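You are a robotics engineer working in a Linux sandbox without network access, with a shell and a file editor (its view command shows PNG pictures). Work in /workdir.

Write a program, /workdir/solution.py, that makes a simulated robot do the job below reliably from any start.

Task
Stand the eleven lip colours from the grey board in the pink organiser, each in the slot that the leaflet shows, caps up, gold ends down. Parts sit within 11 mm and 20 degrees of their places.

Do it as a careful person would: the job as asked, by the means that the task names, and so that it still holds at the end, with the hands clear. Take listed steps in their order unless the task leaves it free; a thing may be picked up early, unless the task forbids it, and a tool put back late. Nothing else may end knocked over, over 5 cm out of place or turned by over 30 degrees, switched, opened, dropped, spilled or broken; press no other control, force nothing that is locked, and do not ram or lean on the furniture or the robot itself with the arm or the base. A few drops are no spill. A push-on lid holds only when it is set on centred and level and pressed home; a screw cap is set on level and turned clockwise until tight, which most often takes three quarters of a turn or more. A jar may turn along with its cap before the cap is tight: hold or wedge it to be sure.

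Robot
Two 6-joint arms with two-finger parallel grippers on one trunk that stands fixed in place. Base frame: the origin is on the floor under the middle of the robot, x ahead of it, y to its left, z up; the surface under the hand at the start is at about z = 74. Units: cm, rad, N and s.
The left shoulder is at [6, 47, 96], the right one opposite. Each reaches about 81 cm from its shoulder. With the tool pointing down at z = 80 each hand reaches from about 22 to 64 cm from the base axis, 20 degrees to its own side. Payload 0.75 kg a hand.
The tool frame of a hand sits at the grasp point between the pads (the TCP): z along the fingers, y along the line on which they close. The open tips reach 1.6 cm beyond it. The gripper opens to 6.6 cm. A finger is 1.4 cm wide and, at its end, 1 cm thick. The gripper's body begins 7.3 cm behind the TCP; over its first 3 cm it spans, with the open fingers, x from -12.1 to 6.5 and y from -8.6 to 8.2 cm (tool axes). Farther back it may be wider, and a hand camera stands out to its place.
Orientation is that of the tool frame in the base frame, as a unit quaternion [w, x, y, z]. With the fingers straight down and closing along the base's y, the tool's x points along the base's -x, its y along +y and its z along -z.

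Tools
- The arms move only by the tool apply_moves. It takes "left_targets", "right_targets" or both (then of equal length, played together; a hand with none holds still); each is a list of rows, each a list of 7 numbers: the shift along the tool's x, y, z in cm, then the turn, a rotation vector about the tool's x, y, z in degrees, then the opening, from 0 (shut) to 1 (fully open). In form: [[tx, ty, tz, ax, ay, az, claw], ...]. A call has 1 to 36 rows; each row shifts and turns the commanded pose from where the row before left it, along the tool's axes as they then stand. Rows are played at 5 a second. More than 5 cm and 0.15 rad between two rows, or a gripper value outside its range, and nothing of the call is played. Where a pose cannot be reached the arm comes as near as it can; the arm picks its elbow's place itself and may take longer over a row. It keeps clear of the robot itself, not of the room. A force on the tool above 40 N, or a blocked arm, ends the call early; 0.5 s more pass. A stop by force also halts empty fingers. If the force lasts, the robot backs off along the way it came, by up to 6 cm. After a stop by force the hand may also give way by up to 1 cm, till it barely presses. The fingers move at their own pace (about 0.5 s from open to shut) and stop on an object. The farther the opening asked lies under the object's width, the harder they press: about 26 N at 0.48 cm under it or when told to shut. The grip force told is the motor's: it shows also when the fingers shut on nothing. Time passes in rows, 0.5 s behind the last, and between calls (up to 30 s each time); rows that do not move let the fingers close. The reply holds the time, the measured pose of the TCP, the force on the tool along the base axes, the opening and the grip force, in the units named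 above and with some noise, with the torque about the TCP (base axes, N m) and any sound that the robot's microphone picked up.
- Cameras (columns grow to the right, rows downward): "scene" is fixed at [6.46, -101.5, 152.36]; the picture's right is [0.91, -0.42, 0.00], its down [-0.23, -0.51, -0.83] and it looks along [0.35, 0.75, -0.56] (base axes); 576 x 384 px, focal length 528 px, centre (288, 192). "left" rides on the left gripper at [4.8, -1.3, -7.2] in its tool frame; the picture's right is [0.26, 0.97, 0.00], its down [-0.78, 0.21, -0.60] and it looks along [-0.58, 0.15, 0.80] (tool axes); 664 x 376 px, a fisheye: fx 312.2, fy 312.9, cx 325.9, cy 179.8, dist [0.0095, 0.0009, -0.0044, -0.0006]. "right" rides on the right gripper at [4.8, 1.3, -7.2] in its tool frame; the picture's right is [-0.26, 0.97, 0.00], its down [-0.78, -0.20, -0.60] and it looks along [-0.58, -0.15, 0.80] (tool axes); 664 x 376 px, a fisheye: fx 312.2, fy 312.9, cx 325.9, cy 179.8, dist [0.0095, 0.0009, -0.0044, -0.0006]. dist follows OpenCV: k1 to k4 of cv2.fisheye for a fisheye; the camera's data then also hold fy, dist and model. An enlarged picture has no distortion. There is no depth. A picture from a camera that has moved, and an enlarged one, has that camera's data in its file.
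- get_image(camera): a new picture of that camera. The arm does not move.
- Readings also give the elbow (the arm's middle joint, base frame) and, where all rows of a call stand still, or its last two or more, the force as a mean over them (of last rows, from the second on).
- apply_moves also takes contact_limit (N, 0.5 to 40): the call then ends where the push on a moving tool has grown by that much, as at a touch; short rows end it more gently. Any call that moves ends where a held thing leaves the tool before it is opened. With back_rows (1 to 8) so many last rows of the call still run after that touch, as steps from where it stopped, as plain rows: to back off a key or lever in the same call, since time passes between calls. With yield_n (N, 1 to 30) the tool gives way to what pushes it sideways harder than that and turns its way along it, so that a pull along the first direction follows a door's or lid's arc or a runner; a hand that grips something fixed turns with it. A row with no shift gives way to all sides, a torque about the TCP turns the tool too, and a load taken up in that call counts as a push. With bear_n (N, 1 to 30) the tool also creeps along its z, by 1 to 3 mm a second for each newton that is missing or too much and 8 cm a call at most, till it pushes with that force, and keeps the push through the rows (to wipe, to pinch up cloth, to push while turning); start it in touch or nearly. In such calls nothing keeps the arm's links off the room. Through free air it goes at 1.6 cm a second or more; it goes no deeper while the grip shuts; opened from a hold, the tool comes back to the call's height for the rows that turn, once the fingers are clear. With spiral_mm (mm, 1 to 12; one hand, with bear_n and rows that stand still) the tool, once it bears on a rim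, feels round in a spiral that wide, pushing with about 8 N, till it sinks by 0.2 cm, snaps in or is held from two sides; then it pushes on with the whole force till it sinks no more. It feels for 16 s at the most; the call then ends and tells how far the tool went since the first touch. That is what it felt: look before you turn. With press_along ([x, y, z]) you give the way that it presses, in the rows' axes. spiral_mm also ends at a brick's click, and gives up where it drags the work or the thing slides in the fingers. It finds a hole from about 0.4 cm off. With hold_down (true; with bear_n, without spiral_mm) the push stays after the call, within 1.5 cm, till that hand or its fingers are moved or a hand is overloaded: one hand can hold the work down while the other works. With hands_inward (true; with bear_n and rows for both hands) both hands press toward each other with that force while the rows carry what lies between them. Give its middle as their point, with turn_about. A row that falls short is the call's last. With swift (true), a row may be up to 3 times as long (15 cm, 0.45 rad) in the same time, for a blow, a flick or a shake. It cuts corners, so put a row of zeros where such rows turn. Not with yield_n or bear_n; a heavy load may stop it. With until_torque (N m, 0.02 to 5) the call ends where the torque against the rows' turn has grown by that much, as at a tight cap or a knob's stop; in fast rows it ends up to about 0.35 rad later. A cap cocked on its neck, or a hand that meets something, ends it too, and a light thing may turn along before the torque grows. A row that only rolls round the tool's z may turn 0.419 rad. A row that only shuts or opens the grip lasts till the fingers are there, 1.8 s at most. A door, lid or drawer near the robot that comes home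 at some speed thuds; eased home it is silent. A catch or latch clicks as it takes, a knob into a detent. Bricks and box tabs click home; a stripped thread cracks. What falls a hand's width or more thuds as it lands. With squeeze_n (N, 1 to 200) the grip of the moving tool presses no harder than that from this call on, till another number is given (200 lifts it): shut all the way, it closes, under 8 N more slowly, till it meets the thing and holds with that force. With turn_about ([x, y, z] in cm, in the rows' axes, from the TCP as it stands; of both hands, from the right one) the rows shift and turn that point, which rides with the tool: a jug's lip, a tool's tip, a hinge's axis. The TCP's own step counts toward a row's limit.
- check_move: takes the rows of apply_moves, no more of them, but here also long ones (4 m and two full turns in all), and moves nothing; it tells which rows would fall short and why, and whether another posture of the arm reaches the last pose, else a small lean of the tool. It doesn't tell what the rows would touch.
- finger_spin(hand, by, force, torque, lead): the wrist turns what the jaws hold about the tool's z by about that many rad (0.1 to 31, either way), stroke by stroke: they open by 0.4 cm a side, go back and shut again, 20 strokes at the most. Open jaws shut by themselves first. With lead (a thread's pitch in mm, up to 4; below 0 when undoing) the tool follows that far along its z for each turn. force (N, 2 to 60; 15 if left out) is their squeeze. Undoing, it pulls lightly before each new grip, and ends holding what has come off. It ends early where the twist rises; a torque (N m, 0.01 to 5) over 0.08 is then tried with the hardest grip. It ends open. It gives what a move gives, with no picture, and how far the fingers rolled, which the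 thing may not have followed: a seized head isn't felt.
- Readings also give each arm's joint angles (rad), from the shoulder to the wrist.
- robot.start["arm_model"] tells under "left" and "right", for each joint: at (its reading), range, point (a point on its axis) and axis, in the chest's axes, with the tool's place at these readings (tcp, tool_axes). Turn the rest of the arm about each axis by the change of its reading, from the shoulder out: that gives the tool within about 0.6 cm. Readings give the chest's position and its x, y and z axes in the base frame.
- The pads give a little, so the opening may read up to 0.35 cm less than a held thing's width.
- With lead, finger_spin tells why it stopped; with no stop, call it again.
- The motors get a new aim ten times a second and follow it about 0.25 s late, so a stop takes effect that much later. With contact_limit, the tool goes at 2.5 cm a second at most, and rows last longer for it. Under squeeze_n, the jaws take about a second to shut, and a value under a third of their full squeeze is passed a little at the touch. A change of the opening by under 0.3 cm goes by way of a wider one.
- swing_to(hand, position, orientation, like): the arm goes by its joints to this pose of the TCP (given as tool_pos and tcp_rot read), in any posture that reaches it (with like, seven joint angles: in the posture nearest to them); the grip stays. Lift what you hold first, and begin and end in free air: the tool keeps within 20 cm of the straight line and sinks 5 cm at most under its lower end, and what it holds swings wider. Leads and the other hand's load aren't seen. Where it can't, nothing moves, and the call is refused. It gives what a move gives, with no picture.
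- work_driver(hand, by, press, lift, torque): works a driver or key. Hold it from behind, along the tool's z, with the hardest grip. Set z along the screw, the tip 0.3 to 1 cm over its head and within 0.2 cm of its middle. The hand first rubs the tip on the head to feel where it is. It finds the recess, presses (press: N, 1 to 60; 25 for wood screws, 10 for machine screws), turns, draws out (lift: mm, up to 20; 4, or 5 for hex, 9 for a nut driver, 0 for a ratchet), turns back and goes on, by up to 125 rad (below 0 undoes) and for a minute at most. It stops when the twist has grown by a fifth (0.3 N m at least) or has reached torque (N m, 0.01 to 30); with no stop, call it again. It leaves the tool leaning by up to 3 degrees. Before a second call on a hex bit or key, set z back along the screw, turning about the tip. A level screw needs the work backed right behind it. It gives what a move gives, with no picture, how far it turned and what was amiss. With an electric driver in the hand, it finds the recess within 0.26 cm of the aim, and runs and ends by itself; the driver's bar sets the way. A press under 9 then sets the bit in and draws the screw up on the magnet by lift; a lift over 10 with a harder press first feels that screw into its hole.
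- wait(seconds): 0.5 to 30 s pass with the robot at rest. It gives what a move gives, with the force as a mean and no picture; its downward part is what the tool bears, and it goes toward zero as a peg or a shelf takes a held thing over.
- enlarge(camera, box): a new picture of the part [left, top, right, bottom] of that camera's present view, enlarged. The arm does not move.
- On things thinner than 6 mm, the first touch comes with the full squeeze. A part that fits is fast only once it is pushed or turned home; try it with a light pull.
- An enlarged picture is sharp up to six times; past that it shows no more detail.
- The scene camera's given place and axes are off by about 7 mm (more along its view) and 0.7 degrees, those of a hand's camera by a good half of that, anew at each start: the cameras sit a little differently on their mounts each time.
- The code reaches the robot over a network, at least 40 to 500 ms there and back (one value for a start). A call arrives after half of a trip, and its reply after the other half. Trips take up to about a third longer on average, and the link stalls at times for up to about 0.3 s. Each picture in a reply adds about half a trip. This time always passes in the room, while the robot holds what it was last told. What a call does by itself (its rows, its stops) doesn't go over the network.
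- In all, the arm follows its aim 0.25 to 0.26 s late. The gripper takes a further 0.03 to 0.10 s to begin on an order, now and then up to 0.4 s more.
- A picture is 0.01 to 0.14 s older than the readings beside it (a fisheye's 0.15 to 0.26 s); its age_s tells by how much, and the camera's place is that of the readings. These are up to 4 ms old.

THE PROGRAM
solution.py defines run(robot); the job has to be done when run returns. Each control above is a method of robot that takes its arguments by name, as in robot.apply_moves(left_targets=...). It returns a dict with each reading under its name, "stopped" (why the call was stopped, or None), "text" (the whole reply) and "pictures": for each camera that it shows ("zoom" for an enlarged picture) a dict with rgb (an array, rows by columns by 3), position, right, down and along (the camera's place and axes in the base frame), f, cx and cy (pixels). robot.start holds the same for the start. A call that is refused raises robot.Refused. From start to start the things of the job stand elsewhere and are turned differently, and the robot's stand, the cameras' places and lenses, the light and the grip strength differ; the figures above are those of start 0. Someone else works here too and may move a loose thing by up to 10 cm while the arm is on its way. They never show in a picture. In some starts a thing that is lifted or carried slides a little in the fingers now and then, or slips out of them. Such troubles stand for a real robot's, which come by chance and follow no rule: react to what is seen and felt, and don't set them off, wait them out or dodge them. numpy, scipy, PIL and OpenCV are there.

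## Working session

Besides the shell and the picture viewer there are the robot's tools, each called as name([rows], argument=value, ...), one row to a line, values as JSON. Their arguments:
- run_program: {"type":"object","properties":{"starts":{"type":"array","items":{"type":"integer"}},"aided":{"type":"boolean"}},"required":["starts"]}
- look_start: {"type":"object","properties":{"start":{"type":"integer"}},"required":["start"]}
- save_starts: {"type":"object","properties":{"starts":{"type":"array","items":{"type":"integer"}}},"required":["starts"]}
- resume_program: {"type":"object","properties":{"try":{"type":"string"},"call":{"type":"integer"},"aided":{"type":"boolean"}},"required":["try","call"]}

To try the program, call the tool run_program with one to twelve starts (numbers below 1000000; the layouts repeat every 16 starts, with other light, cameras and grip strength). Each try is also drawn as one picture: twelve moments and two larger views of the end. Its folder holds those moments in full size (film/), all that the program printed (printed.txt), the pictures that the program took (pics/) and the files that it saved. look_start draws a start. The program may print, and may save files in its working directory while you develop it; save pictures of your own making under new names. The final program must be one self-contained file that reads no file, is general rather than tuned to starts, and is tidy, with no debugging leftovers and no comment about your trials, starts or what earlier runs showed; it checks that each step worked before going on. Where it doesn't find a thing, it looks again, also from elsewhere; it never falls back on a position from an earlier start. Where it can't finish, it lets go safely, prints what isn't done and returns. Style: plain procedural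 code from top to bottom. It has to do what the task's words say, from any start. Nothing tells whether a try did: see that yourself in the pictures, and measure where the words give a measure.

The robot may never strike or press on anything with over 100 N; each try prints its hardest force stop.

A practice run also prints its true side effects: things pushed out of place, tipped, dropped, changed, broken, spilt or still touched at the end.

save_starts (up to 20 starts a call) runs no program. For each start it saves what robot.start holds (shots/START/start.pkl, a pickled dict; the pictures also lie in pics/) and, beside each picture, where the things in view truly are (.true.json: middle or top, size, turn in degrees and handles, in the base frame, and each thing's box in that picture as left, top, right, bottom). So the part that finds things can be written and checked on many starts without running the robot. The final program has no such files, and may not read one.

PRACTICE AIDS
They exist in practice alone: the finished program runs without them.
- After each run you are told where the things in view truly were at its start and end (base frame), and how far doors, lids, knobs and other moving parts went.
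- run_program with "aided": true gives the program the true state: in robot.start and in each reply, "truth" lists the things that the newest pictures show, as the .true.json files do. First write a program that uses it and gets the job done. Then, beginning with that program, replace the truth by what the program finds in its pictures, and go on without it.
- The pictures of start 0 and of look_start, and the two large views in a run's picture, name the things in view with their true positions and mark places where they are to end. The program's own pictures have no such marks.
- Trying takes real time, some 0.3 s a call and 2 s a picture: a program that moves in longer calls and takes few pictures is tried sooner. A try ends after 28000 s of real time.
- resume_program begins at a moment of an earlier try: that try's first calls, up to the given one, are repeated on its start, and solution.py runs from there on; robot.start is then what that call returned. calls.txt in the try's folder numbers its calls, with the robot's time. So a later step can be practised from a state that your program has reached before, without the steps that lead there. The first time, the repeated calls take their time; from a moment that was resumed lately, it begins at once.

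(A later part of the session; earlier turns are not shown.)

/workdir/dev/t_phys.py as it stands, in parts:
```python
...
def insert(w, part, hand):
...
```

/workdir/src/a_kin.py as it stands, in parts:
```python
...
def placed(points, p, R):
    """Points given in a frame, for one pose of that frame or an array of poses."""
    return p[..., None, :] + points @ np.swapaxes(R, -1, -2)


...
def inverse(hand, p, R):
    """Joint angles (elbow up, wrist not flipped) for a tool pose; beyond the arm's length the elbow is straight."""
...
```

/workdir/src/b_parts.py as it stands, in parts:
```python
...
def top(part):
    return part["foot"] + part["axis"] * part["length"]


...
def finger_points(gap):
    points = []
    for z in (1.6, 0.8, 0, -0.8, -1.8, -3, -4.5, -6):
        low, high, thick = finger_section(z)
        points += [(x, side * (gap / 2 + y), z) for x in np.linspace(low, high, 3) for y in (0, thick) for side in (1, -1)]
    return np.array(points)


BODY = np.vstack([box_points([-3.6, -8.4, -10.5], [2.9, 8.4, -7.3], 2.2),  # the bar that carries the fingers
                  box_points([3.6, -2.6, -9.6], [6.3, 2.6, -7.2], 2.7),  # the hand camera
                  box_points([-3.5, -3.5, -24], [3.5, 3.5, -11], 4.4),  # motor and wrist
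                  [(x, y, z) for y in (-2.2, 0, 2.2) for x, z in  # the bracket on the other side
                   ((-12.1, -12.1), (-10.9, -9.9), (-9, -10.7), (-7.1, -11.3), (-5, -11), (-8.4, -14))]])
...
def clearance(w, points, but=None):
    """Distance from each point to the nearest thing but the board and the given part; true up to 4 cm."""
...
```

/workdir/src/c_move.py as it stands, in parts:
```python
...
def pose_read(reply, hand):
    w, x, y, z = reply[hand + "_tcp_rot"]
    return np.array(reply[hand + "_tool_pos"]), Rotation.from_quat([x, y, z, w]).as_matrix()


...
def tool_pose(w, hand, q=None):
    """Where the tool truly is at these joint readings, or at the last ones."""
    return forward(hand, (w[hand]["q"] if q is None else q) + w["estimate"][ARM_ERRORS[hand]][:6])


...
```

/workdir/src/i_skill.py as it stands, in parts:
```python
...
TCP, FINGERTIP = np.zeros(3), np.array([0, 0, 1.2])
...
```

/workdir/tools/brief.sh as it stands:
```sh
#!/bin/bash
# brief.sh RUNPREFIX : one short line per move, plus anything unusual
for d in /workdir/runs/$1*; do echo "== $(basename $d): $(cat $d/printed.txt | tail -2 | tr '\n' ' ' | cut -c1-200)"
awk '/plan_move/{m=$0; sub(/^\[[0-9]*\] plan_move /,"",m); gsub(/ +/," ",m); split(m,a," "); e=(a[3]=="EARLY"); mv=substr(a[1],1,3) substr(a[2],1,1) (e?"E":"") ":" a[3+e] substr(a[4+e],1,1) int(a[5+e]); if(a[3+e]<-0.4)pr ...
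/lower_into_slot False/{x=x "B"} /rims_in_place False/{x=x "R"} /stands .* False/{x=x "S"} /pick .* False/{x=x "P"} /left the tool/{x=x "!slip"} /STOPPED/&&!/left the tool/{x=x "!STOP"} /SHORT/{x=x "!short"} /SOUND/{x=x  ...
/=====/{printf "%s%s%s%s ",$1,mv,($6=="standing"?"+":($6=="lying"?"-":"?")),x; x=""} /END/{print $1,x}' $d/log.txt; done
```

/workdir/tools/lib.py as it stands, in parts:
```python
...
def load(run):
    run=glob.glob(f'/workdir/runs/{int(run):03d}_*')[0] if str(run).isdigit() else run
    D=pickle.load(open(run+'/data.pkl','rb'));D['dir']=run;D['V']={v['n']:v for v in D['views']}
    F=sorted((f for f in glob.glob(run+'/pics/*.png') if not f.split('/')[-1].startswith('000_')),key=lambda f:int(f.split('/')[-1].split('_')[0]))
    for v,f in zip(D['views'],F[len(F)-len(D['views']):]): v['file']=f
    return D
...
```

run_program(starts=[49,57,63,54], aided=true)

```text
start 49: the program ran to its end; ended at 3989 s after 1203 calls; force stops 0; side effects: lip black on the floor; lip white on the floor; lip brown on the floor; picture: runs/018_start49/film.png
truly, at the start (base frame, cm): pink stepped organiser middle [32.2, -8.4, 77.7], turned 2.0 degrees; red lip gloss middle [36.8, -30.3, 75.7], turned -100.0 degrees; yellow lip gloss middle [53.0, 10.4, 75.7], turned -87.0 degrees; purple lip gloss middle [38.5, -0.2, 75.7], turned 78.0 degrees; green lip gloss middle [50.4, -25.5, 75.7], turned 91.0 degrees; blue lip tint middle [48.9, -37.1, 75.7], turned -104.0 degrees; orange lip tint middle [39.0, 11.6, 75.7], turned -104.0 degrees; pink lip tint middle [52.5, -1.4, 75.7], turned -96.0 degrees; teal lip tint middle [36.1, -24.2, 75.7], turned -83.0 degrees; black lipstick middle [39.2, 5.6, 75.8], turned -89.0 degrees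; white lipstick middle [34.7, -36.5, 75.8], turned 74.0 degrees; brown lipstick middle [52.3, 4.4, 75.8], turned 97.0 degrees; grey felt board middle [44.2, -12.8, 74.4], turned -94.0 degrees; white washing basket middle [52.5, 34.0, 78.5], turned 180.0 degrees; lilac t-shirt middle [54.8, 34.8, 78.8]
truly, at the end (base frame, cm): pink stepped organiser middle [32.1, -8.4, 77.7], turned 0.0 degrees; red lip gloss middle [28.3, -5.6, 82.9], turned 1.0 degrees; yellow lip gloss middle [30.5, -6.0, 82.9], turned 23.0 degrees; purple lip gloss middle [31.6, -2.4, 75.7], turned 94.0 degrees; green lip gloss middle [35.9, -6.0, 82.9], turned 0.0 degrees; blue lip tint middle [28.2, -8.3, 80.8], turned -98.0 degrees; orange lip tint middle [30.7, -8.5, 80.8], turned -3.0 degrees; pink lip tint middle [33.3, -8.6, 80.8], turned 50.0 degrees; teal lip tint middle [36.2, -8.2, 80.8], turned -2.0 degrees; white lipstick middle [26.9, -10.6, 1.0], turned 99.0 degrees; brown lipstick middle [24.3, -20.0, 1.0], turned 140.0 degrees; lilac t-shirt middle [54.8, 34.8, 78.8]; white washing basket middle [52.5, 34.0, 78.5], turned 180.0 degrees
Not in the organiser: purple gloss, black lipstick, white lipstick, brown lipstick

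start 57: the program ran to its end; ended at 1751 s after 617 calls; force stops 0; side effects: none; picture: runs/018_start57/film.png
truly, at the start (base frame, cm): pink stepped organiser middle [39.6, -12.3, 77.7], turned -24.0 degrees; red lip gloss middle [36.6, -32.3, 75.7], turned -99.0 degrees; yellow lip gloss middle [51.7, 8.8, 75.7], turned -86.0 degrees; purple lip gloss middle [37.5, -2.2, 75.7], turned 79.0 degrees; green lip gloss middle [50.1, -27.2, 75.7], turned 92.0 degrees; blue lip tint middle [48.9, -38.8, 75.7], turned -103.0 degrees; orange lip tint middle [37.7, 9.7, 75.7], turned -103.0 degrees; pink lip tint middle [51.5, -3.0, 75.7], turned -95.0 degrees; teal lip tint middle [35.7, -26.3, 75.7], turned -82.0 degrees; black lipstick middle [38.0, 3.6, 75.8], turned -88.0 degrees; white lipstick middle [34.7, -38.6, 75.8], turned 75.0 degrees; brown lipstick middle [51.2, 2.8, 75.8], turned 98.0 degrees; grey felt board middle [43.5, -14.7, 74.4], turned -93.0 degrees; white washing basket middle [52.5, 34.0, 78.5], turned 180.0 degrees; lilac t-shirt middle [54.8, 34.8, 78.8]; organiser leaflet middle [77.4, -21.0, 87.3], turned -97.0 degrees
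truly, at the end (base frame, cm): pink stepped organiser middle [39.6, -12.3, 77.7], turned -25.0 degrees; red lip gloss middle [36.9, -8.1, 82.9], turned -20.0 degrees; yellow lip gloss middle [39.6, -9.4, 82.9], turned -114.0 degrees; purple lip gloss middle [43.0, -10.0, 82.9], turned 20.0 degrees; green lip gloss middle [44.4, -11.4, 82.9], turned -66.0 degrees; blue lip tint middle [35.8, -10.5, 80.8], turned -27.0 degrees; orange lip tint middle [38.3, -11.6, 80.8], turned 165.0 degrees; pink lip tint middle [40.8, -12.7, 80.8], turned -25.0 degrees; teal lip tint middle [43.0, -14.1, 80.8], turned -158.0 degrees; black lipstick middle [34.7, -13.1, 78.9], turned -14.0 degrees; white lipstick middle [37.1, -14.2, 78.9], turned 12.0 degrees; brown lipstick middle [42.0, -16.5, 78.9], turned -29.0 degrees; lilac t-shirt middle [54.8, 34.8, 78.8]; white washing basket middle [52.5, 34.0, 78.5], turned 180.0 degrees; grey felt board middle [43.5, -14.7, 74.4], turned -93.0 degrees
All eleven lip colours stand in their slots.

start 63: the program ran to its end; ended at 1619 s after 685 calls; force stops 0; side effects: none; picture: runs/018_start63/film.png
truly, at the start (base frame, cm): pink stepped organiser middle [39.6, 1.0, 77.7], turned -5.0 degrees; red lip gloss middle [41.2, -14.2, 75.7], turned -96.0 degrees; yellow lip gloss middle [54.1, 27.6, 75.7], turned -83.0 degrees; purple lip gloss middle [40.5, 16.0, 75.7], turned 82.0 degrees; green lip gloss middle [54.4, -8.4, 75.7], turned 95.0 degrees; blue lip tint middle [53.8, -20.0, 75.7], turned -100.0 degrees; orange lip tint middle [40.1, 27.8, 75.7], turned -100.0 degrees; pink lip tint middle [54.5, 15.8, 75.7], turned -92.0 degrees; teal lip tint middle [40.0, -8.2, 75.7], turned -79.0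 degrees; black lipstick middle [40.7, 21.8, 75.8], turned -85.0 degrees; white lipstick middle [39.6, -20.5, 75.8], turned 78.0 degrees; brown lipstick middle [53.9, 21.6, 75.8], turned 101.0 degrees; lilac t-shirt middle [59.8, 49.8, 78.8]; white washing basket middle [57.5, 49.0, 78.5], turned 180.0 degrees; grey felt board middle [47.1, 3.8, 74.4], turned -90.0 degrees
truly, at the end (base frame, cm): pink stepped organiser middle [39.5, 1.0, 77.7], turned -5.0 degrees; red lip gloss middle [35.8, 3.8, 82.9], turned -140.0 degrees; yellow lip gloss middle [38.4, 3.8, 82.9], turned -61.0 degrees; purple lip gloss middle [41.1, 3.7, 82.9], turned 72.0 degrees; green lip gloss middle [44.0, 3.3, 82.9], turned 20.0 degrees; blue lip tint middle [35.7, 1.6, 80.8], turned -5.0 degrees; orange lip tint middle [38.2, 1.2, 80.8], turned -7.0 degrees; pink lip tint middle [40.9, 1.0, 80.8], turned -180.0 degrees; teal lip tint middle [43.6, 0.7, 80.8], turned -2.0 degrees; black lipstick middle [35.2, -1.3, 78.9], turned 129.0 degrees; white lipstick middle [38.0, -1.5, 78.9], turned 34.0 degrees; brown lipstick middle [43.3, -2.0, 78.9], turned -5.0 degrees; folded lilac t-shirt middle [51.9, -48.4, 76.9], turned -89.0 degrees
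All eleven lip colours stand in their slots.

start 54: the program ran to its end; ended at 2008 s after 876 calls; force stops 0; side effects: none; picture: runs/018_start54/film.png
truly, at the start (base frame, cm): pink stepped organiser middle [46.3, -10.7, 77.7], turned -150.0 degrees; red lip gloss middle [37.1, -31.0, 75.7], turned -93.0 degrees; yellow lip gloss middle [48.0, 11.3, 75.7], turned -80.0 degrees; purple lip gloss middle [35.0, -0.9, 75.7], turned 85.0 degrees; green lip gloss middle [50.0, -24.6, 75.7], turned 98.0 degrees; blue lip tint middle [49.9, -36.2, 75.7], turned -97.0 degrees; orange lip tint middle [34.0, 10.9, 75.7], turned -97.0 degrees; pink lip tint middle [49.0, -0.4, 75.7], turned -89.0 degrees; teal lip tint middle [35.6, -25.1, 75.7], turned -76.0 degrees; black lipstick middle [34.9, 4.9, 75.8], turned -82.0 degrees; white lipstick middle [35.8, -37.4, 75.8], turned 81.0 degrees; brown lipstick middle [48.1, 5.3, 75.8], turned 104.0 degrees; grey felt board middle [42.2, -12.8, 74.4], turned -87.0 degrees; white washing basket middle [52.5, 34.0, 78.5], turned 180.0 degrees; lilac t-shirt middle [54.8, 34.8, 78.8]
truly, at the end (base frame, cm): pink stepped organiser middle [47.3, -12.6, 77.7], turned -158.0 degrees; red lip gloss middle [52.1, -13.2, 82.9], turned -134.0 degrees; yellow lip gloss middle [49.5, -14.5, 82.9], turned -2.0 degrees; purple lip gloss middle [47.3, -15.5, 82.9], turned -40.0 degrees; green lip gloss middle [44.7, -16.5, 82.9], turned -49.0 degrees; blue lip tint middle [51.2, -11.1, 80.8], turned -155.0 degrees; orange lip tint middle [48.6, -12.0, 80.8], turned -110.0 degrees; pink lip tint middle [46.1, -13.2, 80.8], turned -75.0 degrees; teal lip tint middle [43.6, -13.8, 80.8], turned 112.0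 degrees; black lipstick middle [50.0, -8.4, 78.9], turned 84.0 degrees; white lipstick middle [47.5, -9.5, 78.9], turned -110.0 degrees; brown lipstick middle [42.5, -11.5, 78.9], turned -137.0 degrees; lilac t-shirt middle [54.8, 34.8, 78.8]; white washing basket middle [52.5, 34.0, 78.5], turned 180.0 degrees; grey felt board middle [42.2, -12.8, 74.4], turned -87.0 degrees
Not in the organiser: orange tint
```

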